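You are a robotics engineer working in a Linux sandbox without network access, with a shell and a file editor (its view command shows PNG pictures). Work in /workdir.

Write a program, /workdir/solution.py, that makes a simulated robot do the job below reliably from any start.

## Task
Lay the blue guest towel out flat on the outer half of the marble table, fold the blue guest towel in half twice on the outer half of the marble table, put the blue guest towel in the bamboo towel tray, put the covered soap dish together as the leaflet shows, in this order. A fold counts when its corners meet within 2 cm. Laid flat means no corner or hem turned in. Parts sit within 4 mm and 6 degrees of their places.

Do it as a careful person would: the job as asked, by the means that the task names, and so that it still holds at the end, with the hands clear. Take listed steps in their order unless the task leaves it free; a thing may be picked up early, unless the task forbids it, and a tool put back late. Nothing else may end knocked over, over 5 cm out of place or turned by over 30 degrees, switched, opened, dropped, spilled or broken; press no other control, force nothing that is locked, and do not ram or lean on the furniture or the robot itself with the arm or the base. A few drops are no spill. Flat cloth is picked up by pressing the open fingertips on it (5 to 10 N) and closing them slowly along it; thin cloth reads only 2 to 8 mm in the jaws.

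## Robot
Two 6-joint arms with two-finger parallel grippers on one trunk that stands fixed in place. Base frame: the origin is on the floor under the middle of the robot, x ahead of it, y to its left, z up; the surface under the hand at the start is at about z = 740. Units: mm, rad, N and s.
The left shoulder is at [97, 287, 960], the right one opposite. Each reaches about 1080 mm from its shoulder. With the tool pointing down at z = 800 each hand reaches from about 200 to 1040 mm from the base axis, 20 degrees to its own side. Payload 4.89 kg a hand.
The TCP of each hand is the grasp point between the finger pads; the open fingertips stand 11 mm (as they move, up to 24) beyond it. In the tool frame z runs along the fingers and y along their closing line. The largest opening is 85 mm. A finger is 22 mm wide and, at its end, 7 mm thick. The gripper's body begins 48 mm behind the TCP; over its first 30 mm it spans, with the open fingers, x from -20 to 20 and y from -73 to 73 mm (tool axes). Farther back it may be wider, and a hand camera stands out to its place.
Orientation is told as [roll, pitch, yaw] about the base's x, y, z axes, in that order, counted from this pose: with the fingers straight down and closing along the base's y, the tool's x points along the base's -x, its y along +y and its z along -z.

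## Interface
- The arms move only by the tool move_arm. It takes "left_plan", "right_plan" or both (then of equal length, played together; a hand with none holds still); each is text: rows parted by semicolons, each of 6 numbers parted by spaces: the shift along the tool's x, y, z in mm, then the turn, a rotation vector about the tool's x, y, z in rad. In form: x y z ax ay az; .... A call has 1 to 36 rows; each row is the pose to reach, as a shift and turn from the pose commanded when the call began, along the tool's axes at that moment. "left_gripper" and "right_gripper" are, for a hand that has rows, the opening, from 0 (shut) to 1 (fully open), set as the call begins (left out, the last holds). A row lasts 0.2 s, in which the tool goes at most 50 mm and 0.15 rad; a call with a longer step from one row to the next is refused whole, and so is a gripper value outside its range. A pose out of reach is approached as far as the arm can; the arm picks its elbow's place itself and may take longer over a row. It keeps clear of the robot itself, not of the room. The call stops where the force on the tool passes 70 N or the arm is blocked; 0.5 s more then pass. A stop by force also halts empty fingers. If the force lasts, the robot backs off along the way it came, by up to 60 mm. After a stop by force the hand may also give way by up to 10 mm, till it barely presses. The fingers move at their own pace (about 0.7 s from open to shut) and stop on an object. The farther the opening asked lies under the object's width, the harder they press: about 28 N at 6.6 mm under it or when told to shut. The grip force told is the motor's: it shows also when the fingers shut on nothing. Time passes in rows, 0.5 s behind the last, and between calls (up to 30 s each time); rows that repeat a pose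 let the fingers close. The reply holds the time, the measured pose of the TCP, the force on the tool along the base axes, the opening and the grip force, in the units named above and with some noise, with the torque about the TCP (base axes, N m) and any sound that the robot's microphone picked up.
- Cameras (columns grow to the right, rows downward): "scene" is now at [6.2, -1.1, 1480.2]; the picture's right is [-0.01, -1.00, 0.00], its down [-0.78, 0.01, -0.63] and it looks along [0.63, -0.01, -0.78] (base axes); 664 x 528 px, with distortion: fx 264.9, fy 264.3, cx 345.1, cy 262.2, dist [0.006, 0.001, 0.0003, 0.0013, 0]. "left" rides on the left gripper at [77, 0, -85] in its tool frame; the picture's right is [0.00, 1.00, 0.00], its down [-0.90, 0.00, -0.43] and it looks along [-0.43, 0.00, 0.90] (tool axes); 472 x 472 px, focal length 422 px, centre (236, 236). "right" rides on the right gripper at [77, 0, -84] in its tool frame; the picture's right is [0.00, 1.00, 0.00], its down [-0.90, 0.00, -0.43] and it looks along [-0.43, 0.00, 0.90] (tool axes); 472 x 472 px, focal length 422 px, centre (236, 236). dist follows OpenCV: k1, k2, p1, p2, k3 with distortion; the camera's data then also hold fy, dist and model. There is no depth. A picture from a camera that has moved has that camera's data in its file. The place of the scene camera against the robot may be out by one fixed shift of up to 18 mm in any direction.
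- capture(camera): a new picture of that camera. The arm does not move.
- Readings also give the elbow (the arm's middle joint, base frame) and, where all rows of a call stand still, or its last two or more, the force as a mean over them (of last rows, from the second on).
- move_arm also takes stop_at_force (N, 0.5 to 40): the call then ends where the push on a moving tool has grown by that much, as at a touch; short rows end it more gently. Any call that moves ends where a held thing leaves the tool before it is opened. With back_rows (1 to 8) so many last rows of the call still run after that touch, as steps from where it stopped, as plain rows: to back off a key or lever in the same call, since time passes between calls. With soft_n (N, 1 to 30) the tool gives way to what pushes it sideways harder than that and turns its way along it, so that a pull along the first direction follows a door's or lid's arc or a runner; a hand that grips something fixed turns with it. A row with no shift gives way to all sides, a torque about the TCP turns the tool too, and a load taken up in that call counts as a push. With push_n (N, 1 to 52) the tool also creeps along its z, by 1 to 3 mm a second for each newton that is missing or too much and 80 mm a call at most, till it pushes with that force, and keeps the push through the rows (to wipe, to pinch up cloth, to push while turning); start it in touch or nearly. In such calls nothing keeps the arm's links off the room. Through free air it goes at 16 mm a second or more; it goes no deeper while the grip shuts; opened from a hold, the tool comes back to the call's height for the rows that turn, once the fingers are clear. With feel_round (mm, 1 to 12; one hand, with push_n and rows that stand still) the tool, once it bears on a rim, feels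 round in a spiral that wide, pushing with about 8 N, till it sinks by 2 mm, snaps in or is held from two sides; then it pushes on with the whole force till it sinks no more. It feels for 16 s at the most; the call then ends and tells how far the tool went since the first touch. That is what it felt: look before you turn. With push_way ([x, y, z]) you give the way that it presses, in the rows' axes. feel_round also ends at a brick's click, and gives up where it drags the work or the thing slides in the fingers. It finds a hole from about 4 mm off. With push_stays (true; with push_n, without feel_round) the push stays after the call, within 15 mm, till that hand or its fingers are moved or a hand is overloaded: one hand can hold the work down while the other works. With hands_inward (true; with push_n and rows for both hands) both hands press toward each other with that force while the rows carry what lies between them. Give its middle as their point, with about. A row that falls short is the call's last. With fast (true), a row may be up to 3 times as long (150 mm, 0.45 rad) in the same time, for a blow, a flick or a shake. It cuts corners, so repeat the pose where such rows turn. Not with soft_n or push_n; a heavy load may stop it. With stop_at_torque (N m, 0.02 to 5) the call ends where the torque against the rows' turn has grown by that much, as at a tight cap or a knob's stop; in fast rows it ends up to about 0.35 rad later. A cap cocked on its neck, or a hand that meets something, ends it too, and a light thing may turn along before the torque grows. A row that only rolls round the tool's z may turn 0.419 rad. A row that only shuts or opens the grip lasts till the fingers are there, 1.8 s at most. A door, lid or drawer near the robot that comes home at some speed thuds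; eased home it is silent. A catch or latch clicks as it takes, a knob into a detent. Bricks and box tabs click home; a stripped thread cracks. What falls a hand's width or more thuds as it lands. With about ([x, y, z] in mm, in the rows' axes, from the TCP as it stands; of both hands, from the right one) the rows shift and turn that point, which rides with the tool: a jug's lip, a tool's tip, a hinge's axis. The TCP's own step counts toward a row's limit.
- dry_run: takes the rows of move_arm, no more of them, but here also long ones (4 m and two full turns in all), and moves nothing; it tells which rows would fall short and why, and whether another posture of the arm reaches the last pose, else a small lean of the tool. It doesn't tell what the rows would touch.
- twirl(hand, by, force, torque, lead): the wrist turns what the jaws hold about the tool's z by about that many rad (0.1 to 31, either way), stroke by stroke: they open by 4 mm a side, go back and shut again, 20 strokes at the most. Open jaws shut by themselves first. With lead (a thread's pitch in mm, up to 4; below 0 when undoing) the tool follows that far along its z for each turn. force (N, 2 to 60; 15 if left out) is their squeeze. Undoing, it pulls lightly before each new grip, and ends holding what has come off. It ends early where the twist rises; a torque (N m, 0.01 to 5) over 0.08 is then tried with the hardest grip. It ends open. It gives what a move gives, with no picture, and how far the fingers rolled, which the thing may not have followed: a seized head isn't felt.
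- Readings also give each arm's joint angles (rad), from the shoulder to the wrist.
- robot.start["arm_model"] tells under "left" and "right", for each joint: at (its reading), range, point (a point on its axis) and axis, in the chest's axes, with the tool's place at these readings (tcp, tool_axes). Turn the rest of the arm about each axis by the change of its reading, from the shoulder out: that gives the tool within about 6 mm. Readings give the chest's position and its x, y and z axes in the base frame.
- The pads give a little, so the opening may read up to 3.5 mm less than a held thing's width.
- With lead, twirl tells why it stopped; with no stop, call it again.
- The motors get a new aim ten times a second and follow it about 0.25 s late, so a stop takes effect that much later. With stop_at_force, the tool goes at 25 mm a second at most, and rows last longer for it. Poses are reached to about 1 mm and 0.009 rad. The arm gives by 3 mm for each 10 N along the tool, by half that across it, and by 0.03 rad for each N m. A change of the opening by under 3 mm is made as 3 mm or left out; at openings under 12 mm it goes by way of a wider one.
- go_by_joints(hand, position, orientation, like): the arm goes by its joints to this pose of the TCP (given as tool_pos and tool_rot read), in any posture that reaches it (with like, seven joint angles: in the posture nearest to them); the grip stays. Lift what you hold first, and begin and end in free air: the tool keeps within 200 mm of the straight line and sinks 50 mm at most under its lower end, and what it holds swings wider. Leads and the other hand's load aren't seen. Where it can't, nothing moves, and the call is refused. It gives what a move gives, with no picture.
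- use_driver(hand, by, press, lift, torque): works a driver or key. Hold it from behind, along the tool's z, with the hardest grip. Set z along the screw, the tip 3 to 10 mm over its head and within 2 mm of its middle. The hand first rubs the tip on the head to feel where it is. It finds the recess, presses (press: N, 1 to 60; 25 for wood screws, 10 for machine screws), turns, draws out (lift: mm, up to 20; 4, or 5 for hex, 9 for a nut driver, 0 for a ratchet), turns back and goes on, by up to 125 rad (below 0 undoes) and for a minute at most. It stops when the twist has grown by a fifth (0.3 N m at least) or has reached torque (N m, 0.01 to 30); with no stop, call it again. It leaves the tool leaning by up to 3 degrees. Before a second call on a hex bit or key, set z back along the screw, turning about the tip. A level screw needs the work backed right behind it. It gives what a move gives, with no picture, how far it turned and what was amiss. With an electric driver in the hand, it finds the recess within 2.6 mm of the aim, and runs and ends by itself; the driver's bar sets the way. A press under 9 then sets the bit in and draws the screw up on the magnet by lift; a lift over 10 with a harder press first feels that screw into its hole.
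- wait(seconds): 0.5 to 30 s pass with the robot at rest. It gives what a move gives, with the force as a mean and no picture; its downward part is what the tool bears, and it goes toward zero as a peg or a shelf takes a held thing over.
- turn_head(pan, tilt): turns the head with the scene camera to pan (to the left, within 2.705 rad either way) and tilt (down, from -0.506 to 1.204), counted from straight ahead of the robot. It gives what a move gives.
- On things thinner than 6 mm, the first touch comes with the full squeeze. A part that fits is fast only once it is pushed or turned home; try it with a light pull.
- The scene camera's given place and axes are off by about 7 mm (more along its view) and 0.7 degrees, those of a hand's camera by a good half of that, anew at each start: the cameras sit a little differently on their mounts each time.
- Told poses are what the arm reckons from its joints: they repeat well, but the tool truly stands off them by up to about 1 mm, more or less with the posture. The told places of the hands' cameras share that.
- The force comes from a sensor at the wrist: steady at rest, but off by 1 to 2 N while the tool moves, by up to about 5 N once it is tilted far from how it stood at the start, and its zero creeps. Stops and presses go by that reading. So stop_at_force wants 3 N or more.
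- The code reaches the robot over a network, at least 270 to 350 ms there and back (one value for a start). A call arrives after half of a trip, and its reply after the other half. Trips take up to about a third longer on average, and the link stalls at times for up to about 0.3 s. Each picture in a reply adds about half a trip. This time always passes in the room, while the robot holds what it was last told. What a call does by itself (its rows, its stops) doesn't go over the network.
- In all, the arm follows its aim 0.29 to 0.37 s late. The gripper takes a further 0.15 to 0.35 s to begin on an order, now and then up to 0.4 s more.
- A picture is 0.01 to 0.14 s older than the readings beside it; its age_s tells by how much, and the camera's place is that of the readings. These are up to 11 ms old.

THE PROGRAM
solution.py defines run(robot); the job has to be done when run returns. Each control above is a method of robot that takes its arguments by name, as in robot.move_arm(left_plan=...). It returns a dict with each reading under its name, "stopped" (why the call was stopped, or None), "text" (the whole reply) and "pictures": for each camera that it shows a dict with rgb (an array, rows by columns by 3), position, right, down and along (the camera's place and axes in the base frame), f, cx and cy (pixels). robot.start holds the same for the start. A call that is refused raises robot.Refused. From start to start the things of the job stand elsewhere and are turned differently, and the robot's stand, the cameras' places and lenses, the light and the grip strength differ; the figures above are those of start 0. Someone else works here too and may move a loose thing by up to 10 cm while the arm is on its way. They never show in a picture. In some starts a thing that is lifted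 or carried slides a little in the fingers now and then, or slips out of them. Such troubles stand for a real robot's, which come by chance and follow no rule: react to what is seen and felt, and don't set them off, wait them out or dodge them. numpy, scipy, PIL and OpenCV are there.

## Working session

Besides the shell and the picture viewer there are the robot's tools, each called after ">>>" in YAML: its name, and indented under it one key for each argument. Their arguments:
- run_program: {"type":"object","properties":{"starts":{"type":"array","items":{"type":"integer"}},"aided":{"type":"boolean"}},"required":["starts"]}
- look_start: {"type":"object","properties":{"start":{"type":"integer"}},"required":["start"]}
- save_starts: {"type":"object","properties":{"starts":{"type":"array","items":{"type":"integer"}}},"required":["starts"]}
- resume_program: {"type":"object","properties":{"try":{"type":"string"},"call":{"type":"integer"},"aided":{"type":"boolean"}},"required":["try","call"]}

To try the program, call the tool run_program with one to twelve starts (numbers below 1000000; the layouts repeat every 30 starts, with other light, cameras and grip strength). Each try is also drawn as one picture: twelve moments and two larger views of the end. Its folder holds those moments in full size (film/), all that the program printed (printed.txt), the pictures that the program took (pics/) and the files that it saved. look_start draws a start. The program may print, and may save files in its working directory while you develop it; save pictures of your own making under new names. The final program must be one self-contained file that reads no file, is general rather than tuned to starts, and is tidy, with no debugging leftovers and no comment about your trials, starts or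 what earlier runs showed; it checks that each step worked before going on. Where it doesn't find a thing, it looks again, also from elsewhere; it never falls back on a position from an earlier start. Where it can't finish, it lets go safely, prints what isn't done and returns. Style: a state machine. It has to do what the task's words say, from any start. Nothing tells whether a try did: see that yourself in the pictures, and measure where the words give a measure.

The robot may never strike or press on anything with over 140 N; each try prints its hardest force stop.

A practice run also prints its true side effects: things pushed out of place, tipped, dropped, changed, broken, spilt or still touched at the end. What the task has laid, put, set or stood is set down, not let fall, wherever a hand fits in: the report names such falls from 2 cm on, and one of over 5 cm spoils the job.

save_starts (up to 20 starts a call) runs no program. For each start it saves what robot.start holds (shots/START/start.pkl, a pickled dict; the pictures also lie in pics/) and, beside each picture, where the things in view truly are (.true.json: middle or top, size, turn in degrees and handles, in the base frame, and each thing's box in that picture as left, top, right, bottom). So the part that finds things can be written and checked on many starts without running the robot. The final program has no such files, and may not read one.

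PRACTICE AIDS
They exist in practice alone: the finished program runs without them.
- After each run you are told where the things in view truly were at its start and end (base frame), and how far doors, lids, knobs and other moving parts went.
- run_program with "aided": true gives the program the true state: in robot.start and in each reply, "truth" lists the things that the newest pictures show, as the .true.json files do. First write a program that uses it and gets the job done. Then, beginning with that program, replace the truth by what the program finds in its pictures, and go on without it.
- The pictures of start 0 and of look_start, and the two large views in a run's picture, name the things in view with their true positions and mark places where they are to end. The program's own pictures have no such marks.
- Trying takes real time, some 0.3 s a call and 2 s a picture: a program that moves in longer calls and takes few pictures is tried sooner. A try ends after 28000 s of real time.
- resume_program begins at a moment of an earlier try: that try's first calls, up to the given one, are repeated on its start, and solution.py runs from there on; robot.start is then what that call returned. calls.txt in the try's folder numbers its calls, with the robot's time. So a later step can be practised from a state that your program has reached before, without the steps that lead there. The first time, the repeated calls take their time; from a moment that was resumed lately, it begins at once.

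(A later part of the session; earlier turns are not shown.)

```bash
cd /workdir && cat dev/build.sh dev/hook.py dev/ids.py dev/x7.py dev/r.sh dev/d.sh; cat dev/edges3.py; ls dev runs
```

```text
#!/bin/sh
cd /workdir
if [ "$1" = final ]; then cat src/?_*.py > solution.py; else cat src/?_*.py dev/hook.py dev/ids.py "$@" > solution.py; fi
python3 -m py_compile solution.py && wc -l solution.py


# ---- development hook (not part of the final program)
import builtins, pickle, time, traceback
_log=open('log.txt','w'); LOG=[]; TRUTH={}
np.set_printoptions(precision=1,suppress=True,linewidth=220)
def say(*a): builtins.print(*a,file=_log,flush=True)
def print(*a): say('!!',*a); builtins.print(*a)
class Spy:
    def __init__(s,robot): s.r=robot; s.start=robot.start; s.last=dict(robot.start); s.state=''; s.n=0; s.job=None
    def __getattr__(s,k): return getattr(s.r,k)
    def move_arm(s,**a):
        o=s.r.move_arm(**a); s.last.update(o); s.n+=1
        hs=[h for h in HANDS if h+'_plan' in a]
        say('  %3d %5.1f'%(s.n,o['t']),'%2d'%(a[hs[0]+'_plan'].count(';')+1),' | '.join('%s %s F%s w%.1f'%(h[0],np.array(o[h+'_tool_pos']),np.round(o[h+'_ft_force']).astype(int),o[h+'_width']) for h in hs),
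            ' '.join(k for k in a if not k.startswith(HANDS)),(o['stopped'] or '')[:110])
        return o
    def capture(s,camera):
        o=s.r.capture(camera=camera); s.n+=1
        LOG.append(dict(tag=s.state,cam=camera,pic=o['pictures'][camera],truth=o.get('truth'),width=s.last.get(camera+'_width'),n=s.n,t=s.last['t']))
        for t in o.get('truth') or []:
            if t['name']=='blue guest towel':
                C=np.array(t['own_corners']).astype(int)
                if TRUTH.get('C')!=C.tolist(): say('      towel',C.tolist(),t['lies_open'])
                TRUTH['C']=C.tolist()
        return o
def spread(C): return max(distance(a[:2],b[:2]) for a in C for b in C)
def result(tag):
    C=np.array(TRUTH['C'])
    if tag=='flat':
        m=C.mean(0); k=lambda a,b:int(np.argmax((C-m)@(a,b,0))); TRUTH['k']=[k(-1,1),k(1,1),k(1,-1),k(-1,-1)]; return
    C=C[TRUTH['k']]
    if tag=='F1': say('RESULT F1 left',C[1]-C[0],'right',C[2]-C[3],'base',C[0],C[3])
    else: say('RESULT',tag,C[2]-C[3],C[1]-C[3],C[0]-C[3],'base',C[3],'spread %.0f'%spread(C))
def _note(self,*a):
    if a[0]=='look': self.arms.robot.capture('right'); result(a[1]); return
    say('    NOTE',*[round(x,1) if isinstance(x,float) else x for x in a])
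Job.note=_note
def _wrap(name):
    f=getattr(Job,name)
    def g(self):
        self.arms.robot.state=name; say(name,'(call %d)'%self.arms.robot.n)
        if name=='fold_lengthwise': result('flat')
        out=f(self)
        if name=='find_surroundings': say('    front %.0f limit %.0f'%(self.front,self.limit))
        if name=='inspect_towel':
            K,fl=self.cloth.corners(); say('    whole',self.cloth.whole,'area %.3f flaw %.1f'%(self.cloth.area/448/298,fl),np.linalg.norm(K-np.roll(K,-1,0),axis=1) if fl<999 else '',self.tips and [(t.place,round(t.clutter,2)) for t in self.tips.values()])
        if name=='check_strip': result('F1')
        if name=='fold_across': result('F2')
        if name in('slide_to_edge','stow'): result(name)
        if name in('fold_across','stow') and self.cloth: say('    stack %.1f %.1f'%(self.cloth.length,self.cloth.width),self.cloth.whole)
        return ROUTE(self,name,out)
    g.__name__=name; setattr(Job,name,g)
for _n in 'survey find_surroundings make_room return_tray inspect_towel lay_out shake_out fold_lengthwise check_strip fold_across check_stack slide_to_edge stow check_tray find_dish fetch_part look_for_part place_part check_part recover finish'.split():
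    if hasattr(Job,_n): _wrap(_n)
_fit=Shape.fit
def _fit2(self,views,start,slack,*a):
    p,q=_fit(self,views,start,slack,*a); import sys
    who=sys._getframe(1).f_code.co_name
    if who.startswith('<'): who=sys._getframe(2).f_code.co_name; who=sys._getframe(3).f_code.co_name if who=='best_fit' else who
    if who in('examine','place_part','check_part','find_dish','slide_tray'):
        nm=[k for k in('TRAY','DISH','GRID','SOAP','COVER') if globals()[k] is self][0]
        say('    fit',nm,self.middle(p),'yaw %.1f tilt %.1f q %.2f'%(np.degrees(heading(p.axes[:,0])),np.degrees(tilt_of(p)),q),'d',to_own(start,self.middle(p))-self.size*UP/2)
        tn={'DISH':'china soap dish','GRID':'bamboo drain grid','SOAP':'lavender guest soap','COVER':'china soap dish cover'}.get(nm)
        T=[t for t in LOG[-1]['truth'] or [] if t['name']==tn]
        if T: t=min(T,key=lambda t:distance(t['centre'],self.middle(p))); say('        true',t['centre'],t['yaw'],t['tilt'],'err',self.middle(p)-t['centre'])
        LOG[-1].setdefault('fits',[]).append((nm,tuple(start),tuple(p),q,len(views)))
    return p,q
Shape.fit=_fit2
_play=Arms.play
def _play2(self,paths,grip=None,**o):
    stop=_play(self,paths,grip,**o)
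    if stop and 'short' in stop:
        for h,p in paths.items(): say('    SHORT',h,p[-1].place,self.tool(h).place,turn_between(self.tool(h).axes,p[-1].axes)*57.3,np.array(self.readings[h+'_joint angles'])*57.3)
        say('    TEXT',self.readings['text'][:700].replace('\n',' / '))
    return stop
Arms.play=_play2
def ROUTE(job,name,out): return out
def SETUP(job,robot): pass
def run(robot):
    t0=time.time(); spy=Spy(robot); job=Job(spy); SETUP(job,robot)
    try: job.run()
    except Exception: say(traceback.format_exc()); builtins.print(traceback.format_exc()[-600:])
    finally: pickle.dump(LOG,open('log.pkl','wb')); say('wall %.0f'%(time.time()-t0))
IDS=[(0, [611.0, -11.0]), (1, [704.0, 136.0]), (2, [543.0, 25.0]), (3, [493.0, 239.0]), (4, [607.0, 2.0]), (5, [536.0, 144.0]), (6, [628.0, 132.0]), (7, [593.0, 151.0]), (8, [642.0, 87.0]), (9, [691.0, 61.0]), (10, [487.0, 90.0]), (11, [548.0, 130.0]), (12, [613.0, 166.0]), (13, [639.0, 171.0]), (14, [635.0, 183.0]), (15, [738.0, 155.0]), (16, [625.0, 141.0]), (17, [702.0, 62.0]), (18, [575.0, 110.0]), (19, [695.0, 121.0]), (20, [640.0, 104.0]), (21, [614.0, 179.0]), (22, [599.0, 114.0]), (23, [726.0, 19.0]), (24, [494.0, 95.0]), (25, [716.0, 62.0]), (26, [506.0, 39.0]), (27, [580.0, 203.0]), (28, [654.0, 180.0]), (29, [704.0, -4.0])]
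def which(robot):
    c=[t for t in robot.start['truth'] if t['name']=='blue guest towel'][0]['centre']
    return min(IDS,key=lambda r:distance(r[1],c[:2]))[0]
VAR={0:(.85,),25:(1.0,),20:(.85,),29:(.75,)}
def SETUP(job,robot):
    global CLAMP_LEANS
    job.id=which(robot); CLAMP_LEANS=VAR.get(job.id,CLAMP_LEANS); say('start',job.id,CLAMP_LEANS)
Job.stack_is_neat=lambda self: self.cloth and self.cloth.length<280 and self.cloth.width<190
def ROUTE(job,name,out):
    if name=='return_tray' and out==job.find_dish: job.look_at_stack(job.tray.place,TRAY_FLOOR); result('end')
    if name=='stow': say('    in tray',to_own(job.tray,job.cloth.box.place))
    if job.arms.readings['t']>520: return None
    return out
#!/bin/sh
for d in /workdir/runs/$1*; do echo "== $(basename $d) $(grep -m1 '^start' $d/log.txt | cut -d' ' -f3-)"; grep -E "RESULT ($2)|SHORT|NOTE edge|Traceback|Error" $d/log.txt | sed 's/RESULT //; s/ \+/ /g; s/\[ /[/g' | cut -c1-150; done
#!/bin/sh
# compact dish log: RUN START [from] [count]
sed -n '/find_dish/,$p' /workdir/runs/$1_start$2/log.txt | grep -v towel | sed 's/stopped in row \([0-9]*\) (left hand): the force on the tool changed.*/STOP \1/; s/; the commanded.*//; s/ d \[.*//; s/ \+/ /g; s/\[ /[/g' | awk '/^ true/{printf " <%s",$0; next}{printf "\n%s",$0}' | tail -n +${3:-1} | head -${4:-60} | cut -c1-170
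from edges2 import *
def lines2(cloth,s1,s2,deep):
    light=np.log(cloth.chart.rgb[...,1:].mean(-1)+10)
    fine=cv2.GaussianBlur(light,(0,0),s2)-cv2.GaussianBlur(light,(0,0),s1)
    depth=cv2.distanceTransform(cloth.mask.astype(np.uint8),cv2.DIST_L2,5)
    fine=np.clip(fine,-.03,.03)*(depth>deep)
    best=0
    for a in np.radians(np.arange(0,180,7.5)):
        k=np.zeros((31,31),np.uint8); d=np.array([np.cos(a),np.sin(a)])*15
        cv2.line(k,tuple(np.rint(15-d).astype(int).tolist()),tuple(np.rint(15+d).astype(int).tolist()),1)
        best=max(best,cv2.filter2D(fine,-1,k/k.sum()).max())
    return best*1000
S=load(); R={}
for s in S:
    C=s['C']; v=s['view']
    if s['tag']=='check_strip':
        k=np.argsort(-C[:,1]*SIDE[s['cam']])[:2]; mid=C[k].mean(0)+(70,-70*SIDE[s['cam']],0); sp=distance(*C[k,:2]); size=(420,320); z=9.75
    else: mid=s['mid']; sp=max(distance(a[:2],b[:2]) for a in C for b in C); size=(400,400); z=13+6*(s['tag']=='stow')
    cl=find_cloth([v],mid,TABLE_Z+z,size,1.0)
    if not cl: continue
    if s['tag']=='check_strip': e=cl.end(SIDE[s['cam']]*LEFT); dims=(0,e.width if e else 0)
    else: dims=(cl.length,cl.width)
    R.setdefault(s['tag'],[]).append((round(sp),s['name']+s['cam'][0],*[round(lines2(cl,*p),1) for p in ((.8,2.5,24),(.6,1.5,24))],*np.round(dims).astype(int).tolist()))
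for t,r in R.items():
    r.sort(); print(t)
    good=[x for x in r if x[0]<=(17 if t=='check_strip' else 0)]
    if good: A=np.array([x[2:] for x in good]); print(len(good),'good: pct 0,50,90,100',np.percentile(A,[0,50,90,100],axis=0).T.round(1).tolist())
    print('; '.join(' '.join(map(str,x)) for x in r if x not in good))
dev:
a.png
b.png
base0.py
base1.py
base2.py
build.sh
cam.py
carry.py
d.sh
edges.py
edges2.py
edges3.py
exp3.py
exp4.py
exp5.py
f1.py
f2.py
fing.py
fing2.py
fing3.py
fing4.py
hook.py
ids.py
kin.py
lib.py
m0.png
m10.png
m20.png
mock.py
mock2.py
mont.py
r.sh
reg1.py
show.py
t1.py
t10.py
t11.py
t12.py
t13.py
t14.py
t15.py
t16.py
t2.py
t3.py
t4.py
t5.py
t6.py
t7.py
t8.py
t9.py
v1.py
v2.py
x1.py
x2.py
x3.py
x4.py
x5.py
x6.py
x7.py

runs:
003_start0
004_start0
005_start0
005_start12
005_start14
005_start25
006_start0
006_start1
006_start10
006_start11
006_start2
006_start3
006_start4
006_start5
006_start6
006_start7
006_start8
006_start9
007_start1
007_start10
007_start11
007_start13
007_start19
007_start21
007_start24
007_start25
007_start26
007_start3
007_start4
007_start8
008_start0
008_start10
008_start12
008_start14
008_start21
008_start4
009_start0
009_start10
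009_start12
009_start14
009_start21
009_start4
010_start0
010_start10
010_start11
010_start19
010_start21
010_start25
011_start0
011_start1
011_start11
011_start12
011_start21
011_start25
011_start26
011_start29
011_start3
011_start4
011_start5
011_start8
012_start0
012_start1
012_start12
012_start13
012_start16
012_start18
012_start2
012_start24
012_start27
012_start3
012_start4
012_start7
013_start0
013_start1
013_start12
013_start13
013_start16
013_start18
013_start2
013_start24
013_start27
013_start3
013_start4
013_start7
014_start0
014_start1
014_start12
014_start13
014_start16
014_start18
014_start2
014_start24
014_start27
014_start3
014_start4
014_start7
015_start0
015_start1
015_start10
015_start12
015_start13
015_start16
015_start18
015_start24
015_start25
015_start3
015_start4
015_start7
016_start0
016_start1
016_start15
016_start2
016_start20
016_start21
016_start25
016_start26
016_start28
016_start29
016_start4
016_start8
017_start0
017_start10
017_start18
017_start20
017_start23
017_start24
017_start25
017_start26
017_start29
017_start3
017_start4
017_start7
```

```bash
cd /workdir && dev/r.sh 017 "F1|F2|stow|end" | cut -c1-130; ls runs/017_start0; cat dev/f1.py dev/f2.py dev/v1.py dev/v2.py; nproc
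```

```text
== 017_start0 (0.85,)
F1 left [-1 -14 10] right [-1 -9 11] base [427 202 743] [425 -241 743]
F2 [-1 -9 6] [1 -23 10] [0 -12 19] base [425 -228 743] spread 23
 NOTE edge 398.2 [364.6 -16.7 753. ]
stow [-1 -13 5] [-1 -23 9] [-7 -13 20] base [464 -574 749] spread 23
end [-2 -14 5] [-1 -23 9] [-7 -14 20] base [464 -492 749] spread 23
== 017_start10 (1.15, 1.05, 0.95, 0.85, 0.75)
F1 left [-5 -16 11] right [2 -13 6] base [337 229 743] [330 -213 749]
F2 [1 -11 5] [-1 -32 2] [8 -25 20] base [325 -190 743] spread 32
 NOTE edge 299.0 [265.5 56.4 753. ]
stow [1 -12 5] [-2 -25 1] [3 -21 20] base [378 -498 749] spread 25
end [0 -12 5] [-2 -25 1] [3 -21 20] base [378 -423 749] spread 25
== 017_start18 (1.15, 1.05, 0.95, 0.85, 0.75)
F1 left [-7 -12 14] right [-4 -13 11] base [379 267 743] [375 -170 743]
F2 [-3 -13 7] [4 -19 11] [9 -7 19] base [374 -157 743] spread 19
 NOTE edge 350.0 [319.1 45.6 753. ]
 SHORT left [642. 312.1 769.6] [648.6 318.6 788.8] [3.6 0.2 0.5] [-2.5 31.1 0. 108.9 143. 91.7 -58.7]
 SHORT right [406.6 296.4 769.6] [401.4 300.7 784.9] [1.9 0.8 0.6] [54.3 53. 0. 66.2 120.1 88.1 4.6]
== 017_start20 (0.85,)
F1 left [-3 -13 10] right [-1 -10 9] base [435 341 743] [426 -101 745]
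F2 [-2 -10 6] [-5 -11 11] [-1 4 18] base [423 -80 744] spread 16
 NOTE edge 400.6 [367. 122.7 753. ]
stow [-2 -11 2] [-4 -13 11] [-7 4 19] base [459 -452 749] spread 17
end [-2 -11 2] [-4 -13 11] [-7 4 19] base [459 -306 749] spread 17
== 017_start23 (1.15, 1.05, 0.95, 0.85, 0.75)
F1 left [0 -17 12] right [6 -15 20] base [543 294 743] [531 -148 743]
F2 [2 -16 4] [3 -43 0] [4 -31 12] base [528 -123 743] spread 43
 NOTE edge 497.7 [458.2 54.9 753. ]
stow [-3 -17 3] [-5 -38 -4] [-12 -25 10] base [556 -482 753] spread 38
end [-3 -16 3] [-4 -37 -4] [-12 -24 10] base [556 -364 753] spread 37
== 017_start24 (1.15, 1.05, 0.95, 0.85, 0.75)
F1 left [8 -12 9] right [3 -8 16] base [334 273 743] [332 -167 743]
F2 [3 -7 9] [7 -15 13] [-2 -4 20] base [327 -146 743] spread 17
 NOTE edge 298.2 [263.7 102.9 753. ]
stow [3 -9 8] [14 -19 9] [4 -9 19] base [369 -469 749] spread 24
end [4 -9 8] [15 -20 9] [5 -10 19] base [368 -324 749] spread 25
== 017_start25 (1.0,)
F1 left [-5 -17 12] right [-1 -16 11] base [541 228 743] [536 -217 743]
F2 [-2 -16 2] [-12 -36 0] [-3 -32 12] base [530 -189 743] spread 38
 NOTE edge 498.2 [462.9 2.8 753. ]
stow [-27 -141 0] [-39 -155 0] [-37 -149 12] base [609 -421 749] spread 160
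end [-26 -141 0] [-39 -156 0] [-37 -149 12] base [608 -368 749] spread 161
== 017_start26 (1.15, 1.05, 0.95, 0.85, 0.75)
F1 left [-5 -11 16] right [-7 -6 11] base [354 258 743] [352 -184 743]
F2 [-7 -5 6] [-11 -10 10] [-2 6 21] base [347 -162 743] spread 18
 NOTE edge 300.9 [267.3 41.1 753. ]
stow [-3 -8 5] [-10 -10 9] [-5 4 20] base [389 -539 749] spread 15
end [-3 -8 5] [-10 -10 9] [-5 4 20] base [390 -388 749] spread 15
== 017_start29 (0.75,)
F1 left [-3 -14 10] right [-1 -15 13] base [540 207 743] [534 -235 743]
F2 [-1 -14 3] [-3 -42 6] [1 -19 14] base [530 -212 743] spread 42
 NOTE edge 500.2 [468.8 -26. 753. ]
stow [-6 -14 4] [-16 -40 0] [-15 -22 12] base [570 -575 749] spread 43
end [-6 -14 3] [-16 -41 0] [-15 -23 12] base [571 -427 749] spread 44
== 017_start3 (1.15, 1.05, 0.95, 0.85, 0.75)
F1 left [90 -9 13] right [59 -13 19] base [317 342 744] [338 -95 751]
F2 [3 -11 8] [84 1 10] [67 228 44] base [337 -68 748] spread 247
 SHORT right [333.9 314.4 840. ] [334.7 314.5 796.2] [0.1 -0.1 -0. ] [59.6 50.8 0. 68.3 119.2 89.9 64.1]
 SHORT right [334.7 314.5 900. ] [334.9 314.6 796.4] [0. 0. 0.] [59.6 50.8 0. 68.3 119.2 90. 64.1]
 SHORT right [334.9 314.6 900. ] [334.9 314.6 796.4] [0. 0. 0.] [59.6 50.8 0. 68.3 119.2 90. 64.1]
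 SHORT right [334.9 314.6 900. ] [334.9 314.6 796.4] [0. 0. 0.] [59.6 50.8 0. 68.3 119.2 90. 64.1]
 SHORT right [334.9 314.6 900. ] [334.9 314.6 796.4] [0.1 0. 0. ] [59.6 50.8 0. 68.3 119.2 90. 64.1]
 SHORT right [334.9 314.6 900. ] [334.9 314.6 796.4] [0. 0. 0.] [59.6 50.8 0. 68.3 119.2 90. 64.1]
 SHORT right [334.9 314.6 900. ] [334.9 314.6 796.4] [0. 0. 0.] [59.6 50.8 0. 68.3 119.2 90. 64.1]
 SHORT right [334.9 314.6 900. ] [334.9 314.6 796.4] [-0.1 -0. -0. ] [59.6 50.8 0. 68.3 119.2 90. 64.1]
 SHORT right [334.9 314.6 900. ] [334.9 314.6 796.4] [0.1 0. 0. ] [59.6 50.8 0. 68.3 119.2 90. 64.1]
 SHORT right [334.9 314.6 900. ] [334.9 314.6 796.4] [-0.1 -0. -0. ] [59.6 50.8 0. 68.3 119.2 90. 64.1]
 SHORT right [334.9 314.6 900. ] [334.9 314.6 796.4] [0.1 0. 0. ] [59.6 50.8 0. 68.3 119.2 90. 64.1]
 SHORT right [334.9 314.6 900. ] [334.9 314.6 796.4] [0. 0. 0.] [59.6 50.8 0. 68.3 119.2 90. 64.1]
== 017_start4 (1.15, 1.05, 0.95, 0.85, 0.75)
F1 left [0 -10 11] right [-3 -12 11] base [442 276 743] [430 -167 745]
F2 [-4 -10 7] [-1 -15 12] [-1 0 19] base [428 -148 744] spread 15
 NOTE edge 398.9 [362.4 40.3 753. ]
stow [0 -8 6] [3 -10 12] [-2 9 17] base [478 -537 751] spread 20
end [1 -8 6] [3 -10 12] [-1 8 17] base [478 -416 751] spread 18
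== 017_start7 (1.15, 1.05, 0.95, 0.85, 0.75)
F1 left [-8 -15 9] right [-1 -13 11] base [384 360 743] [384 -79 743]
F2 [-1 -13 4] [-3 -22 8] [3 -12 17] base [383 -69 743] spread 22
 NOTE edge 349.6 [317. 154.6 753. ]
 SHORT left [324.6 376.1 769.6] [323.7 376.4 790.1] [0.2 0.1 -0. ] [-20.4 -5.9 0. 159.3 153.4 90.3 24.6]
 SHORT right [326.1 167.5 769.6] [326.1 168.4 772.1] [-0.4 0.2 -0.2] [53.6 37.6 0. 98.8 136.8 89.9 -81.1]
 SHORT left [620.9 423.9 909.6] [599.7 399.7 958.1] [-2.1 -1.2 5.4] [-12.6 10.9 0. 105.4 114.1 89.2 -36.4]
 SHORT right [411.6 408.6 909.6] [432.6 313.6 971.1] [2.6 -1.5 -7.1] [52.7 47.8 0. 47.1 95.9 86.7 29.8]
 SHORT left [621. 424.2 909.6] [600. 399.3 958. ] [-2.2 -0.9 5.4] [-12.6 10.8 0. 105.6 114.4 88.9 -36.7]
 SHORT right [411.7 408.9 909.6] [433.6 314.1 971.6] [2.6 -1.7 -7.2] [52.6 48.1 0. 46.6 95.5 86.6 29.7]
 SHORT left [620.7 423.9 909.6] [602.4 399.9 953.3] [-1.9 -1.1 5. ] [-12.6 11.5 0. 105.4 114.8 89.2 -36.9]
 SHORT right [412.2 409.8 909.6] [434.6 311.4 970.8] [2.3 -1.8 -6.6] [52.6 47.8 0. 47.1 95.7 86.9 31.8]
 SHORT left [620.5 424. 909.6] [599.8 398.2 957.2] [-2.2 -1.1 5.6] [-12.5 11. 0. 105.5 114.2 89.1 -36.5]
 SHORT right [412.3 408.4 909.6] [435. 313.1 970.9] [2.5 -1.4 -7.2] [52.6 47.9 0. 47. 95.9 86.8 31.5]
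 SHORT left [620.4 423.9 909.6] [601.4 400.9 953.7] [-1.8 -1.1 4.9] [-12.6 11.3 0. 105.7 115.1 89.2 -37.4]
 SHORT right [412.1 409.7 909.6] [434.6 311.4 972.8] [2.7 -1.7 -6.8] [52.5 47.6 0. 47.4 95.9 86.6 31.7]
 SHORT left [620.4 423.9 909.6] [600.2 398.4 958.3] [-2.1 -1. 5.6] [-12.5 10.9 0. 105.4 114.2 89.1 -36.4]
 SHORT right [412. 409.7 909.6] [435.6 313.4 971. ] [2.6 -1.6 -6.7] [52.6 48. 0. 46.9 95.9 86.8 31.7]
 SHORT left [620.7 424. 909.6] [600.3 398.9 957.4] [-2. -1.2 5.6] [-12.5 11. 0. 105.4 114.2 89.2 -36.5]
 SHORT right [411.4 408.6 909.6] [432.8 314.4 971.4] [2.7 -1.3 -7.2] [52.8 47.9 0. 47.1 96.1 86.7 30.1]
calls.txt
film
film.png
log.pkl
log.txt
pics
printed.txt
solution.py
import sys,re,glob,numpy as np
num=lambda s:[float(x) for x in re.findall(r'-?\d+\.?\d*',s)]
rows=[]
for run in sys.argv[1].split(','):
  for d in sorted(glob.glob(f'/workdir/runs/{run}_*')):
    T=open(d+'/log.txt').read()
    for m in re.finditer(r'^fold_lengthwise(?:(?!^fold_lengthwise).)*?RESULT F1[^\n]*',T,re.S|re.M):
        b=m.group(0)
        try:
            s0=[num(x) for x in re.findall(r'NOTE \w+ S0 (.*)',b)]; end=num(re.search(r'NOTE end (.*)',b).group(1)); r=np.reshape(num(b.split('RESULT F1')[1]),(4,3)); c=np.reshape(num(re.search(r'NOTE corners (.*)',b).group(1)),(4,3))
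            s1=[num(x) for x in re.findall(r'NOTE \w+ S1 (.*)',b)]
            w=num(' '.join(re.findall(r' w([\d.]+)',[l for l in b.split('\n') if 'push_n' in l][-1])))
            for k in (0,1):
                rows.append((s0[k][-2],end[3*k]-r[2+k][0]-r[k][0],w[k],c[2*k][0]-c[2*k+1][0],s1[k][0]-r[2+k][0],r[k][0],r[k][1],r[k][2],end[3*k+1]-r[2+k][1]-r[k][1],d[-11:].split('/')[-1].replace('_start',':')+'lr'[k]))
        except Exception as e: print(d,e)
rows.sort()
print('est true w len slid dx dy dz inset')
print('\n'.join('   '.join('%3.0f %3.0f %4.1f %3.0f %3.0f %3.0f %3.0f %3.0f %3.0f %-8s|'%r for r in rows[i:i+2]) for i in range(0,len(rows),2)))
A=np.array([r[:-1] for r in rows if abs(r[5])<25]); print('fit true~est',np.polyfit(A[:,0],A[:,1],1),'res',np.std(A[:,1]-np.polyval(np.polyfit(A[:,0],A[:,1],1),A[:,0])).round(2),'std true',A[:,1].std().round(2),'slid',A[:,4].mean().round(1),A[:,4].std().round(1),'dx',A[:,5].mean().round(1),A[:,5].std().round(1))
import sys,re,glob,numpy as np
num=lambda s:[float(x) for x in re.findall(r'-?\d+\.?\d*',s)]
for run in sys.argv[1].split(','):
  for d in sorted(glob.glob(f'/workdir/runs/{run}_*')):
    T=open(d+'/log.txt').read(); head=T.split('\n')[0][:24]
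    for m in re.finditer(r'^fold_across.*?RESULT F2[^\n]*',T,re.S|re.M):
        b=m.group(0)
        try:
            s0=re.search(r'NOTE (\w+) S0 (.*)',b); v=num(s0.group(2)); end=num(re.search(r'NOTE end (.*)',b).group(1)); r=num(b.split('RESULT F2')[1])
        except Exception: continue
        w=re.findall(r'w([\d.]+) push_n',b)[-1]; li,ui,t,base=np.reshape(r[:12],(4,3))
        f1=num(T[:m.start()].split('RESULT F1')[-1].split('\n')[0])
        print('%-28s %s w %5s est %5.1f | t %4.0f ui %4.0f  x: t %3.0f ui %3.0f | F1L %s  ui-t %3.0f sp %.0f'%(d[-11:].split('/')[-1].replace('_start',':')+head[8:],s0.group(1)[0],w,v[-2] if len(v)>4 else -1,end[1]-base[1]-t[1],end[1]-base[1]-ui[1],end[0]-base[0]-t[0],end[0]-base[0]-ui[0],f1[:2],ui[1]-t[1],r[12]))
from lib import *
import sys
run=sys.argv[1]; ims=[]
for spec in sys.argv[2].split(','):
    s,ns=spec.split(':')
    L=pickle.load(open(f'/workdir/runs/{run}_start{s}/log.pkl','rb'))
    for n in ns.split('+'):
        e=[e for e in L if e['n']==int(n)][0]
        im=e['pic']['rgb'].copy(); cv2.putText(im,f"{s}:{n} {e['tag']} {e['cam']}",(4,16),0,.55,(255,0,0),2); ims.append(im)
k=int(sys.argv[3]) if len(sys.argv)>3 else 3
while len(ims)%k: ims.append(ims[0]*0)
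M=np.vstack([np.hstack(ims[i:i+k]) for i in range(0,len(ims),k)])
cv2.imwrite('/workdir/dev/a.png',M[...,::-1])
# last picture with a given tag from each start of some runs, cropped montage
import sys,pickle,glob,cv2,numpy as np
tag=sys.argv[2]; idx=int(sys.argv[3]); sc=float(sys.argv[4]) if len(sys.argv)>4 else .55; ims=[]
for run in sys.argv[1].split(','):
  for d in sorted(glob.glob(f'/workdir/runs/{run}*')):
    try: L=[e for e in pickle.load(open(d+'/log.pkl','rb')) if e['tag']==tag]
    except Exception: continue
    if len(L)<=max(idx,-idx-1): continue
    im=cv2.resize(L[idx]['pic']['rgb'][:330],None,fx=sc,fy=sc,interpolation=cv2.INTER_AREA); cv2.putText(im,d.split('/')[-1].replace('start','')+':%d'%L[idx]['n'],(4,14),0,.5,(255,0,0),2); ims.append(im)
k=int(1560//ims[0].shape[1])
while len(ims)%k: ims.append(ims[0]*0)
cv2.imwrite('/workdir/dev/a.png',np.vstack([np.hstack(ims[i:i+k]) for i in range(0,len(ims),k)])[...,::-1])
2
```

```bash
cd /workdir/dev && python3 f1.py 016,017 | cut -c1-140; for d in ../runs/017*; do echo -n "$(basename $d):$(sed -n '1,/^fold_lengthwise/p' $d/log.txt | grep -c '^lay_out') "; done
```

```text
est true w len slid dx dy dz inset
 26  41  3.1 290   9  -7 -12  14 -11 017:18l |    26  24  3.6 287  -8  -5 -17  12 -12 017:25l |
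 26  24  3.2 284  -1   0 -17  12 -13 017:23l |    32  37  2.7 284   4  -1 -14  10 -11 017:0l  |
 32  39  5.9 293   5  -3 -12  11  13 017:4r  |    33  41  4.1 293   9  -1 -15  13  15 017:29r |
 33  40  4.3 294   6  -1 -10   9  12 017:20r |    33  41  4.3 294   7  -1 -13  11  15 017:7r  |
 33  40  4.1 287   4  -3 -14  10 -13 017:29l |    34  39  4.3 289   8   2 -13   6  14 017:10r |
 36  42  4.8 294   5  -1 -16  11  17 017:25r |    36  38  3.5 286   2   0 -10  11 -18 017:4l  |
 37  43  4.3 293   2  -4 -13  11  16 017:18r |    38  44  4.0 294   1  -7  -6  11   7 017:26r |
 38  42  4.4 288   7   3  -8  16   6 017:24r |    39 -17  5.0 288   4  59 -13  19  10 017:3r  |
 39  37  4.3 279   3   6 -15  20  17 017:23r |    40  26  3.2 295  -7   8 -12   9 -14 017:24l |
 43  44  4.4 294  -1  -1  -9  11  12 017:0r  |    45  46  3.6 286  -2  -3 -13  10 -14 017:20l |
 45  58  3.1 283   5  -8 -15   9  -8 017:7l  |    49  56  4.3 294   1  -5 -16  11 -13 017:10l |
 50  52  2.7 290  -3  -5 -11  16 -15 017:26l |    52 -12  3.6 295  28  90  -9  13 -11 017:3l  |
fit true~est [0.90672176 7.47168419] res 5.93 std true 8.36 slid 2.5 4.6 dx -1.7 3.9
017_start0:1 017_start10:2 017_start18:1 017_start20:1 017_start23:2 017_start24:2 017_start25:1 017_start26:1 017_start29:1 017_start3:2 017_start4:1 017_start7:1 
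```

```bash
cd /workdir/dev && python3 f2.py 016,017 | cut -c1-140; cat mock2.py | head -80
```

```text
017:0(0.85,)                 r w  11.5 est  28.4 | t   40 ui   51  x: t  54 ui  54 | F1L [-1.0, -14.0]  ui-t -11 sp 23
017:10 (1.15, 1.05, 0.       l w  13.3 est  27.0 | t   37 ui   44  x: t  50 ui  59 | F1L [-5.0, -16.0]  ui-t  -7 sp 32
017:18 (1.15, 1.05, 0.       l w   9.6 est  44.8 | t   45 ui   57  x: t  43 ui  48 | F1L [-7.0, -12.0]  ui-t -12 sp 19
017:20 (0.85,)               l w  11.9 est  47.0 | t   32 ui   48  x: t  57 ui  61 | F1L [-3.0, -13.0]  ui-t -15 sp 16
017:23 (1.15, 1.05, 0.       l w   6.7 est  25.5 | t   39 ui   51  x: t  57 ui  58 | F1L [0.0, -17.0]  ui-t -12 sp 43
017:24 (1.15, 1.05, 0.       l w   8.1 est  38.8 | t   41 ui   52  x: t  59 ui  50 | F1L [8.0, -12.0]  ui-t -11 sp 17
017:25 (1.0,)                r w   7.2 est  27.5 | t   43 ui   47  x: t  58 ui  66 | F1L [-5.0, -17.0]  ui-t  -4 sp 38
017:26 (1.15, 1.05, 0.       l w   8.4 est  50.3 | t   40 ui   56  x: t  53 ui  62 | F1L [-5.0, -11.0]  ui-t -16 sp 18
017:29 (0.75,)               r w   9.7 est  35.0 | t   40 ui   63  x: t  54 ui  58 | F1L [-3.0, -14.0]  ui-t -23 sp 42
017:3(1.15, 1.05, 0.9        l w   8.2 est  59.1 | t -178 ui   49  x: t -12 ui -29 | F1L [90.0, -9.0]  ui-t -227 sp 247
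017:4(1.15, 1.05, 0.9        l w  10.1 est  47.2 | t   40 ui   55  x: t  54 ui  54 | F1L [0.0, -10.0]  ui-t -15 sp 15
017:7(1.15, 1.05, 0.9        l w  12.5 est  30.0 | t   39 ui   49  x: t  51 ui  57 | F1L [-8.0, -15.0]  ui-t -10 sp 22
"""Kinematic stand-in with a crude renderer; the towel's shape is scripted by the job's state."""
import pickle,json,numpy as np,sys,os,cv2
G={'__name__':'sol'}
os.makedirs('/tmp/mock',exist_ok=True); os.chdir('/tmp/mock')
exec(compile(open('/workdir/solution.py').read(),'solution.py','exec'),G)
globals().update({k:v for k,v in G.items() if not k.startswith('__') and k!='print'})
class Refused(Exception): pass
class Mock:
    Refused=Refused
    def __init__(s,n):
        s.start=pickle.load(open(f'/workdir/shots/{n}/start.pkl','rb'))
        T=json.load(open(f'/workdir/shots/{n}/pics/000_scene.true.json'))['things']
        s.o={k:v for k,v in s.start.items() if k not in('pictures','arm_model')}
        s.P={h:Pose(np.array(s.o[h+'_tool_pos']),downward(*s.o[h+'_tool_rot'][::-1])) for h in HANDS}
        s.things=[]; s.held=None; s.start['truth']=T
        for t in T:
            sh={'bamboo drain grid':GRID,'lavender guest soap':SOAP,'china soap dish cover':COVER,'china soap dish':DISH,'soap board':BOARD,'bamboo towel tray':TRAY}.get(t['name'])
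            if sh: s.things.append([sh,level(np.array(t['centre'])-UP*(14 if sh is TRAY else sh.size[2]/2),np.radians(t['yaw']+(90 if sh is BOARD else 0)))])
            if sh is BOARD: s.tx,s.ty=t['centre'][0]+5,t['centre'][1]-355
        c=np.array([s.tx,s.ty,746.]); s.towel=c+np.array([[-110,-100,0],[-50,0,0],[-60,120,0],[20,60,0],[110,20,0],[90,-70,0],[0,-60,0]])
    def rect(s,c,a,b,z): s.towel=at(c,z)+np.array([[-a,-b,0],[-a,b,0],[a,b,0],[a,-b,0]])/2
    def move_arm(s,**a):
        n=[]; st=s.spy.state; job=s.job
        for h in s.P:
            if h+'_plan' in a:
                rows=np.array([[float(v) for v in r.split()] for r in a[h+'_plan'].split(';')]); n.append(len(rows))
                assert 1<=len(rows)<=36
                q=np.vstack([np.zeros(6),rows])
                assert np.linalg.norm(np.diff(q[:,:3],axis=0),axis=1).max()<=50,'step'
                r=Rotation.from_rotvec(q[:,3:]); assert (r[:-1].inv()*r[1:]).magnitude().max()<=.15+1e-6,'turn'
                if h+'_gripper' in a:
                    assert 0<=a[h+'_gripper']<=1; w=85*a[h+'_gripper']; was=s.o[h+'_gripper_force']; tip=to_base(s.P[h],UP*20); s.o[h+'_gripper_force']=0
                    if st=='fetch_part' and w<PARTS[job.seated].width:
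                        th=min((t for t in s.things if t[0] is PARTS[job.seated].shape),key=lambda t:distance(t[1].place[:2],tip[:2])); s.held=(h,th,compose(inverse(s.P[h]),th[1])); w=PARTS[job.seated].width-1; s.o[h+'_gripper_force']=28
                    elif w==0:
                        w=5; s.o[h+'_gripper_force']=28
                        if st in('make_room','return_tray'): th=[t for t in s.things if t[0] is TRAY][0]; s.held=(h,th,compose(inverse(s.P[h]),th[1]))
                    elif was:
                        s.held=None
                        if st=='lay_out': s.rect((job.front+175,job.middle_y),296,446,746)
                        if st=='fold_lengthwise': s.rect((job.front+107,job.middle_y),150,446,746)
                        if st=='fold_across': s.rect((job.front+107,job.middle_y-112),150,225,753)
                        if st=='stow': s.rect(job.tray.place,150,225,759)
                    s.o[h+'_width']=w
                P0=s.P[h]; s.P[h]=compose(s.P[h],Pose(rows[-1,:3],turn(rows[-1,3:])))
                if st=='slide_to_edge' and 'push_n' in a: s.towel=to_base(s.P[h],to_own(P0,s.towel))
                for r in rows:
                    if stretch(h,compose(P0,Pose(r[:3],turn(r[3:]))))>812: print('REACH',st,h,to_base(P0,r[:3]).round())
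                s.o[h+'_tool_pos']=list(s.P[h].place.round(1)); s.o[h+'_tool_rot']=list(Rotation.from_matrix(s.P[h].axes@np.diag([-1.,1,-1])).as_euler('xyz'))
                s.o[h+'_ft_force']=[0,0,7 if 'push_n' in a else 0]
                if s.held and s.held[0]==h:
                    old=s.held[1][1]; s.held[1][1]=compose(s.P[h],s.held[2])
                    if st=='return_tray': s.towel=s.towel+s.held[1][1].place-old.place
        assert len(set(n))==1
        s.o['t']+=.2*n[0]+1.0
        return dict(s.o,pictures={})
    def dry_run(s,**a): return dict(text='dry',stopped=None)
    def wait(s,seconds): return dict(s.o,pictures={})
    def capture(s,camera):
        s.o['t']+=.35; cam=compose(s.P[camera],CAMERA); im=np.full((1416,1416,3),(70,55,30),np.uint8)
        def poly(P,col,hull=True):
            own=to_own(cam,P)
            if own[:,2].min()<5:
                if not hull: return
                own=own[own[:,2]>5]
                if len(own)<3: return
            px=np.rint(((236+422*own[:,:2]/own[:,2:])*3-.5)*4).astype(np.int32)
            cv2.fillPoly(im,[cv2.convexHull(px) if hull else px],col,shift=2)
        X,Y=np.meshgrid(np.linspace(s.tx-215,s.tx+600,12),np.linspace(s.ty-635,s.ty+635,12)); poly(np.c_[X.ravel(),Y.ravel(),X.ravel()*0+740],(225,225,220))
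        col={TRAY:(190,140,70),BOARD:(150,160,170),DISH:(240,240,240),GRID:(170,110,50),SOAP:(180,140,210),COVER:(235,235,235)}
        L=sorted(s.things,key=lambda t:(t[0] not in(TRAY,BOARD),t[0] is not DISH,t[0].middle(t[1])[2]))
        for sh,p in L[:2]: poly(to_base(p,sh.vertices),col[sh])
        poly(s.towel,(70,130,200),False)
        for sh,p in L[2:]:
            for v,ch,c in sh.pieces[::-1]: poly(to_base(p,v),(60,100,190) if ch is blueness else col[sh])
        w=s.o[camera+'_width']
        for sd in(-1,1): poly(to_base(s.P[camera],prism(22,6.5,.5,-40,fingertip(w),(0,sd*(w/2+3.3)))),(60,60,60))
        im=cv2.resize(im,(472,472),interpolation=cv2.INTER_AREA); cv2.imwrite('/tmp/mock/%03d.png'%s.spy.n,im[...,::-1])
        return dict(text='taken',stopped=None,truth=[dict(name='blue guest towel',own_corners=s.towel[:4],lies_open=1)],pictures={camera:dict(rgb=im,position=cam.place,right=cam.axes[:,0],down=cam.axes[:,1],along=cam.axes[:,2],f=422,cx=236,cy=236)})
m=Mock(int(sys.argv[1])); old=G['SETUP']
```

```bash
cd /workdir && cat runs/017_start4/printed.txt | head -20; echo; grep -il -E "someone|moved|slip" runs/*/printed.txt runs/*/calls.txt | head -20; grep -h -E "left the|leaves|slid|slip" runs/*/log.txt | sed 's/.*w[0-9.]* //' | cut -c1-120 | sort | uniq -c | sort -rn | head; head -5 runs/017_start4/calls.txt | cut -c1-200
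```

```text
     26 the measured one
      7 slide_to_edge (call 71)
      3 slide_to_edge (call 70)
      3 slide_to_edge (call 68)
      3 g20 
      2 slide_to_edge (call 90)
      2 slide_to_edge (call 88)
      2 slide_to_edge (call 83)
      2 slide_to_edge (call 72)
      2 slide_to_edge (call 69)
1 2.5 s move_arm
2 2.9 s capture
3 3.6 s capture
4 6.0 s move_arm
5 6.3 s capture
```

```bash
cd /workdir && for s in 0 4 10 20 23 24 25 26 29; do echo "== $s: $(sed -n '/^find_dish/,$p' runs/017_start$s/log.txt | grep -E '^[a-z]' | cut -d' ' -f1 | sed 's/fetch_part/F/;s/place_part/P/;s/check_part/C/;s/look_for_part/L/;s/find_dish/D/;s/recover/R/' | tr '\n' ' ') $(grep '!!' runs/017_start$s/log.txt | cut -c1-140 | head -3)"; done; for s in 0 4 10 20 23 24 25 26 29 3 7 18; do grep -E "fit TRAY" runs/017_start$s/log.txt | sed 's/.* d //' | tr '\n' ' '; echo; done
```

```text
== 0: D F P C F P C F P C F P C finish wall  
== 4: D F P C F P C F P C F P C finish wall  
== 10: D F P C F P C F P C F P C F P C finish wall  
== 20: D F P C F P C F P C F P C finish wall  
== 23: D F P C F P C F L F P C F P C finish wall  
== 24: D F P C F P C F P C F P C F P C F P R L F P C finish wall  !! Interrupted: stopped in row 5 (left hand): the held thing left the tool; the commanded pose is now the measured one
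== 25: D F P C F P C F P C F P C finish wall  
== 26: D F P C F P C F P C F P C F L F P C F P C F P C finish wall  
== 29: D F P C F P C F P C F P C finish wall  
[-0.7 -0.8  0. ] [-1. -0.  0.] [ 0.7 -0.9  0.2] [-0.4 -1.4  0.2] 
[-0.3 -1.1 -0. ] [ 0.2 -0.5 -0.1] [-0.2 -0.3 -0.1] [-1.8 -1.7 -0.1] 
[-0.6 -0.3 -0. ] [-0.  -0.8 -0. ] [-0. -0. -0.] [-0.5 -0.6 -0. ] 
[ 0.4  0.7 -0. ] [0.3 0.1 0.1] [0.1 0.1 0.1] [ 0.1 -0.4  0. ] 
[-0.5 -0.6 -0.1] [ 0.6  0.7 -0.1] [ 0.  -0.2 -0. ] [-0.1 -0.3 -0.1] 
[ 0.1 -1.  -0.1] [ 0.2 -0.1 -0.1] [-0.1  0.  -0.1] [ 0.8  0.3 -0.1] 
[-0.8  1.1  0. ] [-0.  -0.6  0. ] [-0.1  0.3  0. ] [-0.6  0.6  0. ] 
[2.8 0.9 0.1] [-1.   0.6  0.1] [-0.2  0.2  0.1] [-0.6 -1.   0.1] 
[ 0.4  0.6 -0. ] [-0.5  0.3  0.1] [-0.1  0.   0.1] [ 0.2 -1.8  0. ] 
[ 0.2 -0.5  0. ] [ 0.4 -1.1  0.1] 
[-0.2  0.2  0. ] [-1.1 -0.7  0. ] [-0.  -0.3  0. ] 
[-0.2  1.4  0.1] [1.1 0.1 0.1] [-0.   0.   0.1] 
```

```bash
cd /workdir/dev && cat edges2.py | head -30 && time python3 edges3.py 2>&1 | cut -c1-3800
```

```text
from lib import *
def load():
    S=pickle.load(open('/tmp/edges.pkl','rb'))
    for s in S: v=View.__new__(View); v.__dict__=s['view']; s['view']=v
    return S
def lines(cloth):
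    light=np.log(cloth.chart.rgb[...,1:].mean(-1)+10)
    fine=cv2.GaussianBlur(light,(0,0),0.8)-cv2.GaussianBlur(light,(0,0),2.5)
    best=np.zeros_like(fine)
    for a in np.radians(np.arange(0,180,7.5)):
        k=np.zeros((31,31),np.uint8); d=np.array([np.cos(a),np.sin(a)])*15
        cv2.line(k,tuple(np.rint(15-d).astype(int).tolist()),tuple(np.rint(15+d).astype(int).tolist()),1)
        inner=cv2.erode((cloth.mask).astype(np.uint8),np.ones((11,11)))
        best=np.maximum(best,-cv2.filter2D(fine*inner,-1,k/k.sum()))
    return best
if __name__=='__main__':
    S=load(); ims=[]
    for s in S:
        if s['tag']==sys.argv[1] and s['name'][:3] in sys.argv[2].split(','):
            C=s['C']; v=s['view']
            if s['tag']=='check_strip':
                k=np.argsort(-C[:,1]*SIDE[s['cam']])[:2]; mid=C[k].mean(0)+(70,-70*SIDE[s['cam']],0); sp=distance(*C[k,:2]); size=(210,190)
            else: mid=s['mid']; sp=max(distance(a[:2],b[:2]) for a in C for b in C); size=(190,280)
            cl=find_cloth([v],mid,TABLE_Z+(10 if s['tag']=='check_strip' else 13),size,1.0)
            if not cl: continue
            im=show(cl.chart); r=np.clip(lines(cl)[::-1,::-1]*255/.02,0,255).astype(np.uint8); r[~cl.mask[::-1,::-1]]=60
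            im=np.dstack([r]*3); cv2.putText(im,'%s %.0f'%(s['name'],sp),(2,12),0,.45,(255,255,0),1); ims.append(im)
    k=1560//ims[0].shape[1]
    while len(ims)%k: ims.append(ims[0]*0)
    cv2.imwrite('a.png',np.vstack([np.hstack(ims[i:i+k]) for i in range(0,len(ims),k)])[...,::-1])
check_strip
92 good: pct 0,50,90,100 [[3.6, 13.8, 26.4, 28.3], [2.6, 8.8, 15.4, 17.7], [0.0, 0.0, 0.0, 0.0], [138.0, 145.0, 148.0, 151.0]]
18 017:25l 16.1 8.7 0 145; 26 013:4r 8.0 6.3 0 151; 60 017:3r 30.0 30.0 0 143; 90 017:3l 30.0 30.0 0 140
fold_across
11 014:4r 18.8 10.0 224 154; 15 015:0r 13.0 6.2 229 153; 15 015:12r 18.3 9.7 228 149; 15 017:4r 13.6 8.6 231 150; 16 015:1r 13.0 7.0 229 153; 16 015:4r 16.2 8.0 231 151; 16 017:20r 14.2 8.7 229 150; 17 015:10r 16.2 8.0 231 151; 17 017:24r 17.1 10.0 231 154; 18 013:0r 14.4 7.6 235 149; 18 015:24r 18.6 10.6 231 157; 18 017:26r 17.6 10.5 229 152; 19 013:12r 19.7 12.2 232 155; 19 014:0r 18.0 9.3 231 153; 19 015:13r 16.4 8.1 231 151; 19 015:16r 20.7 9.3 231 153; 19 017:18r 16.2 9.4 231 151; 20 014:2r 30.0 30.0 239 155; 20 015:18r 19.1 9.4 232 151; 22 013:24r 19.5 12.5 235 154; 22 014:24r 23.5 16.7 224 161; 22 017:7r 14.0 8.1 237 149; 23 015:25r 14.6 6.7 234 153; 23 017:0r 14.0 8.0 238 153; 24 014:7r 22.9 12.2 234 153; 27 013:18r 20.7 12.6 237 154; 28 013:13r 23.3 12.8 234 152; 29 013:2r 14.2 6.4 242 155; 30 014:3r 20.1 13.4 237 158; 32 017:10r 15.6 8.5 237 153; 33 013:27r 23.3 12.6 239 153; 36 013:7r 24.2 12.5 239 152; 37 015:3r 14.7 9.5 242 152; 38 017:25r 12.1 6.6 238 157; 39 013:16r 30.0 30.0 242 151; 42 014:13r 30.0 30.0 248 154; 42 017:29r 12.6 6.5 241 153; 43 017:23r 12.3 7.0 241 154; 64 014:18r 30.0 30.0 223 169; 69 014:27r 30.0 30.0 227 157; 75 014:16r 30.0 30.0 224 155; 93 015:7r 30.0 30.0 221 158; 230 013:4r 30.0 28.7 306 185; 247 017:3r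 30.0 30.0 273 161; 280 014:12r 30.0 22.1 340 181
stow
15 017:26r 22.0 10.9 232 150; 16 015:12r 13.6 7.8 227 150; 16 015:13r 12.8 7.5 231 150; 16 015:1r 11.2 7.4 228 150; 16 015:4r 15.2 8.7 228 151; 17 015:16r 16.1 7.3 229 150; 17 015:25r 12.4 6.8 236 152; 17 017:20r 13.5 7.7 232 152; 20 017:4r 16.6 8.6 230 149; 23 017:0r 14.9 7.4 236 151; 24 017:24r 18.0 10.7 224 156; 25 017:10r 15.9 8.3 237 152; 38 017:23r 11.0 6.1 231 158; 43 017:29r 15.4 8.4 243 152; 160 017:25r 11.2 7.2 242 161
real	0m41.159s
user	0m40.927s
sys	0m0.726s
```

```bash
cd /workdir && echo "tray fits: $(cat runs/*/log.txt | grep -c 'fit TRAY')  poor: $(cat runs/*/log.txt | grep 'fit TRAY' | grep -c 'q 0\.[0-5]')"; for s in 23 26; do dev/d.sh 017 $s 1 200 | grep -E "^(fetch|look|place|check)|fit (SOAP|COVER)" | sed 's/ yaw.* q / q /; s/ <.*true/ T/; s/ err.*//' | cut -c1-80 | sed -n '12,34p' | paste - - | cut -c1-170; echo; done
```

```text
tray fits: 189  poor: 0
fetch_part (call 153)	 fit SOAP [628.4 355.6 758.8] q 0.94 T [628.0, 355.0, 759.0] -93.0 0
 fit SOAP [628.4 355.5 758.9] q 0.81 T [628.0, 355.0, 759.0] -93.0 0	look_for_part (call 162)
fetch_part (call 165)	 fit SOAP [623.6 435.9 758.5] q 0.95 T [623.0, 435.0, 759.0] -93.0 0
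 fit SOAP [623.3 436.2 759.2] q 0.87 T [623.0, 435.0, 759.0] -93.0 0	place_part (call 172)
 fit SOAP [720.9 357.8 812. ] q 0.95 T [721.0, 358.0, 813.0] -180.0 1	 fit SOAP [720.9 357.7 812. ] q 0.95 T [721.0, 358.0, 813.0] -180.0 1
check_part (call 178)	 fit SOAP [720.3 428.8 790.3] q 0.96 T [720.0, 429.0, 789.0] -180.0 0
 fit SOAP [721.2 384.1 791.5] q 0.79 T [721.0, 383.0, 789.0] -180.0 0	fetch_part (call 180)
 fit COVER [832.9 405.8 787.9] q 0.84 T [833.0, 405.0, 787.0] -90.0 0	 fit COVER [833.3 405.6 787.3] q 0.83 T [833.0, 405.0, 787.0] -90.0 0
place_part (call 187)	 fit COVER [720.7 404.2 854.4] q 0.53 T [720.0, 404.0, 855.0] -90.0 1
 fit COVER [720.7 404.3 854.4] q 0.54 T [720.0, 404.0, 855.0] -90.0 1	check_part (call 193)
 fit COVER [720.7 405.5 795. ] q 0.79 T [720.0, 405.0, 795.0] -90.0 0	

fetch_part (call 142)	 fit SOAP [442.2 322.3 758.8] q 0.92 T [441.0, 322.0, 759.0] -82.0 0
 fit SOAP [442.5 322. 758.1] q 0.89 T [441.0, 322.0, 759.0] -82.0 0	place_part (call 149)
 fit SOAP [521.6 357.2 813.4] q 0.65 T [521.0, 357.0, 815.0] 0.0 0	 fit SOAP [521.6 357.2 813.3] q 0.65 T [521.0, 357.0, 815.0] 0.0 0
check_part (call 155)	 fit SOAP [521.7 426.1 790.7] q 0.77 T [521.0, 428.0, 789.0] -180.0 0
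 fit SOAP [521.4 381.2 790.4] q 0.92 T [521.0, 381.0, 789.0] 0.0 0	fetch_part (call 157)
 fit SOAP [521.7 427.1 788.7] q 0.74 T [521.0, 428.0, 789.0] -180.0 0	 fit SOAP [521.6 427.7 790.7] q 0.81 T [521.0, 428.0, 789.0] -180.0 0
place_part (call 164)	 fit SOAP [520.6 451.1 811.3] q 0.68 T [520.0, 452.0, 812.0] 180.0 0
 fit SOAP [520.6 451. 811.1] q 0.65 T [520.0, 452.0, 812.0] 180.0 0	check_part (call 170)
 fit SOAP [522. 428.3 789.9] q 0.94 T [521.0, 429.0, 789.0] 180.0 0	fetch_part (call 172)
look_for_part (call 172)	fetch_part (call 174)
 fit SOAP [521.6 380.5 788.2] q 0.81 T [521.0, 381.0, 789.0] 0.0 0	 fit SOAP [521.6 380.8 789.4] q 0.78 T [521.0, 381.0, 789.0] 0.0 0
place_part (call 181)	
```

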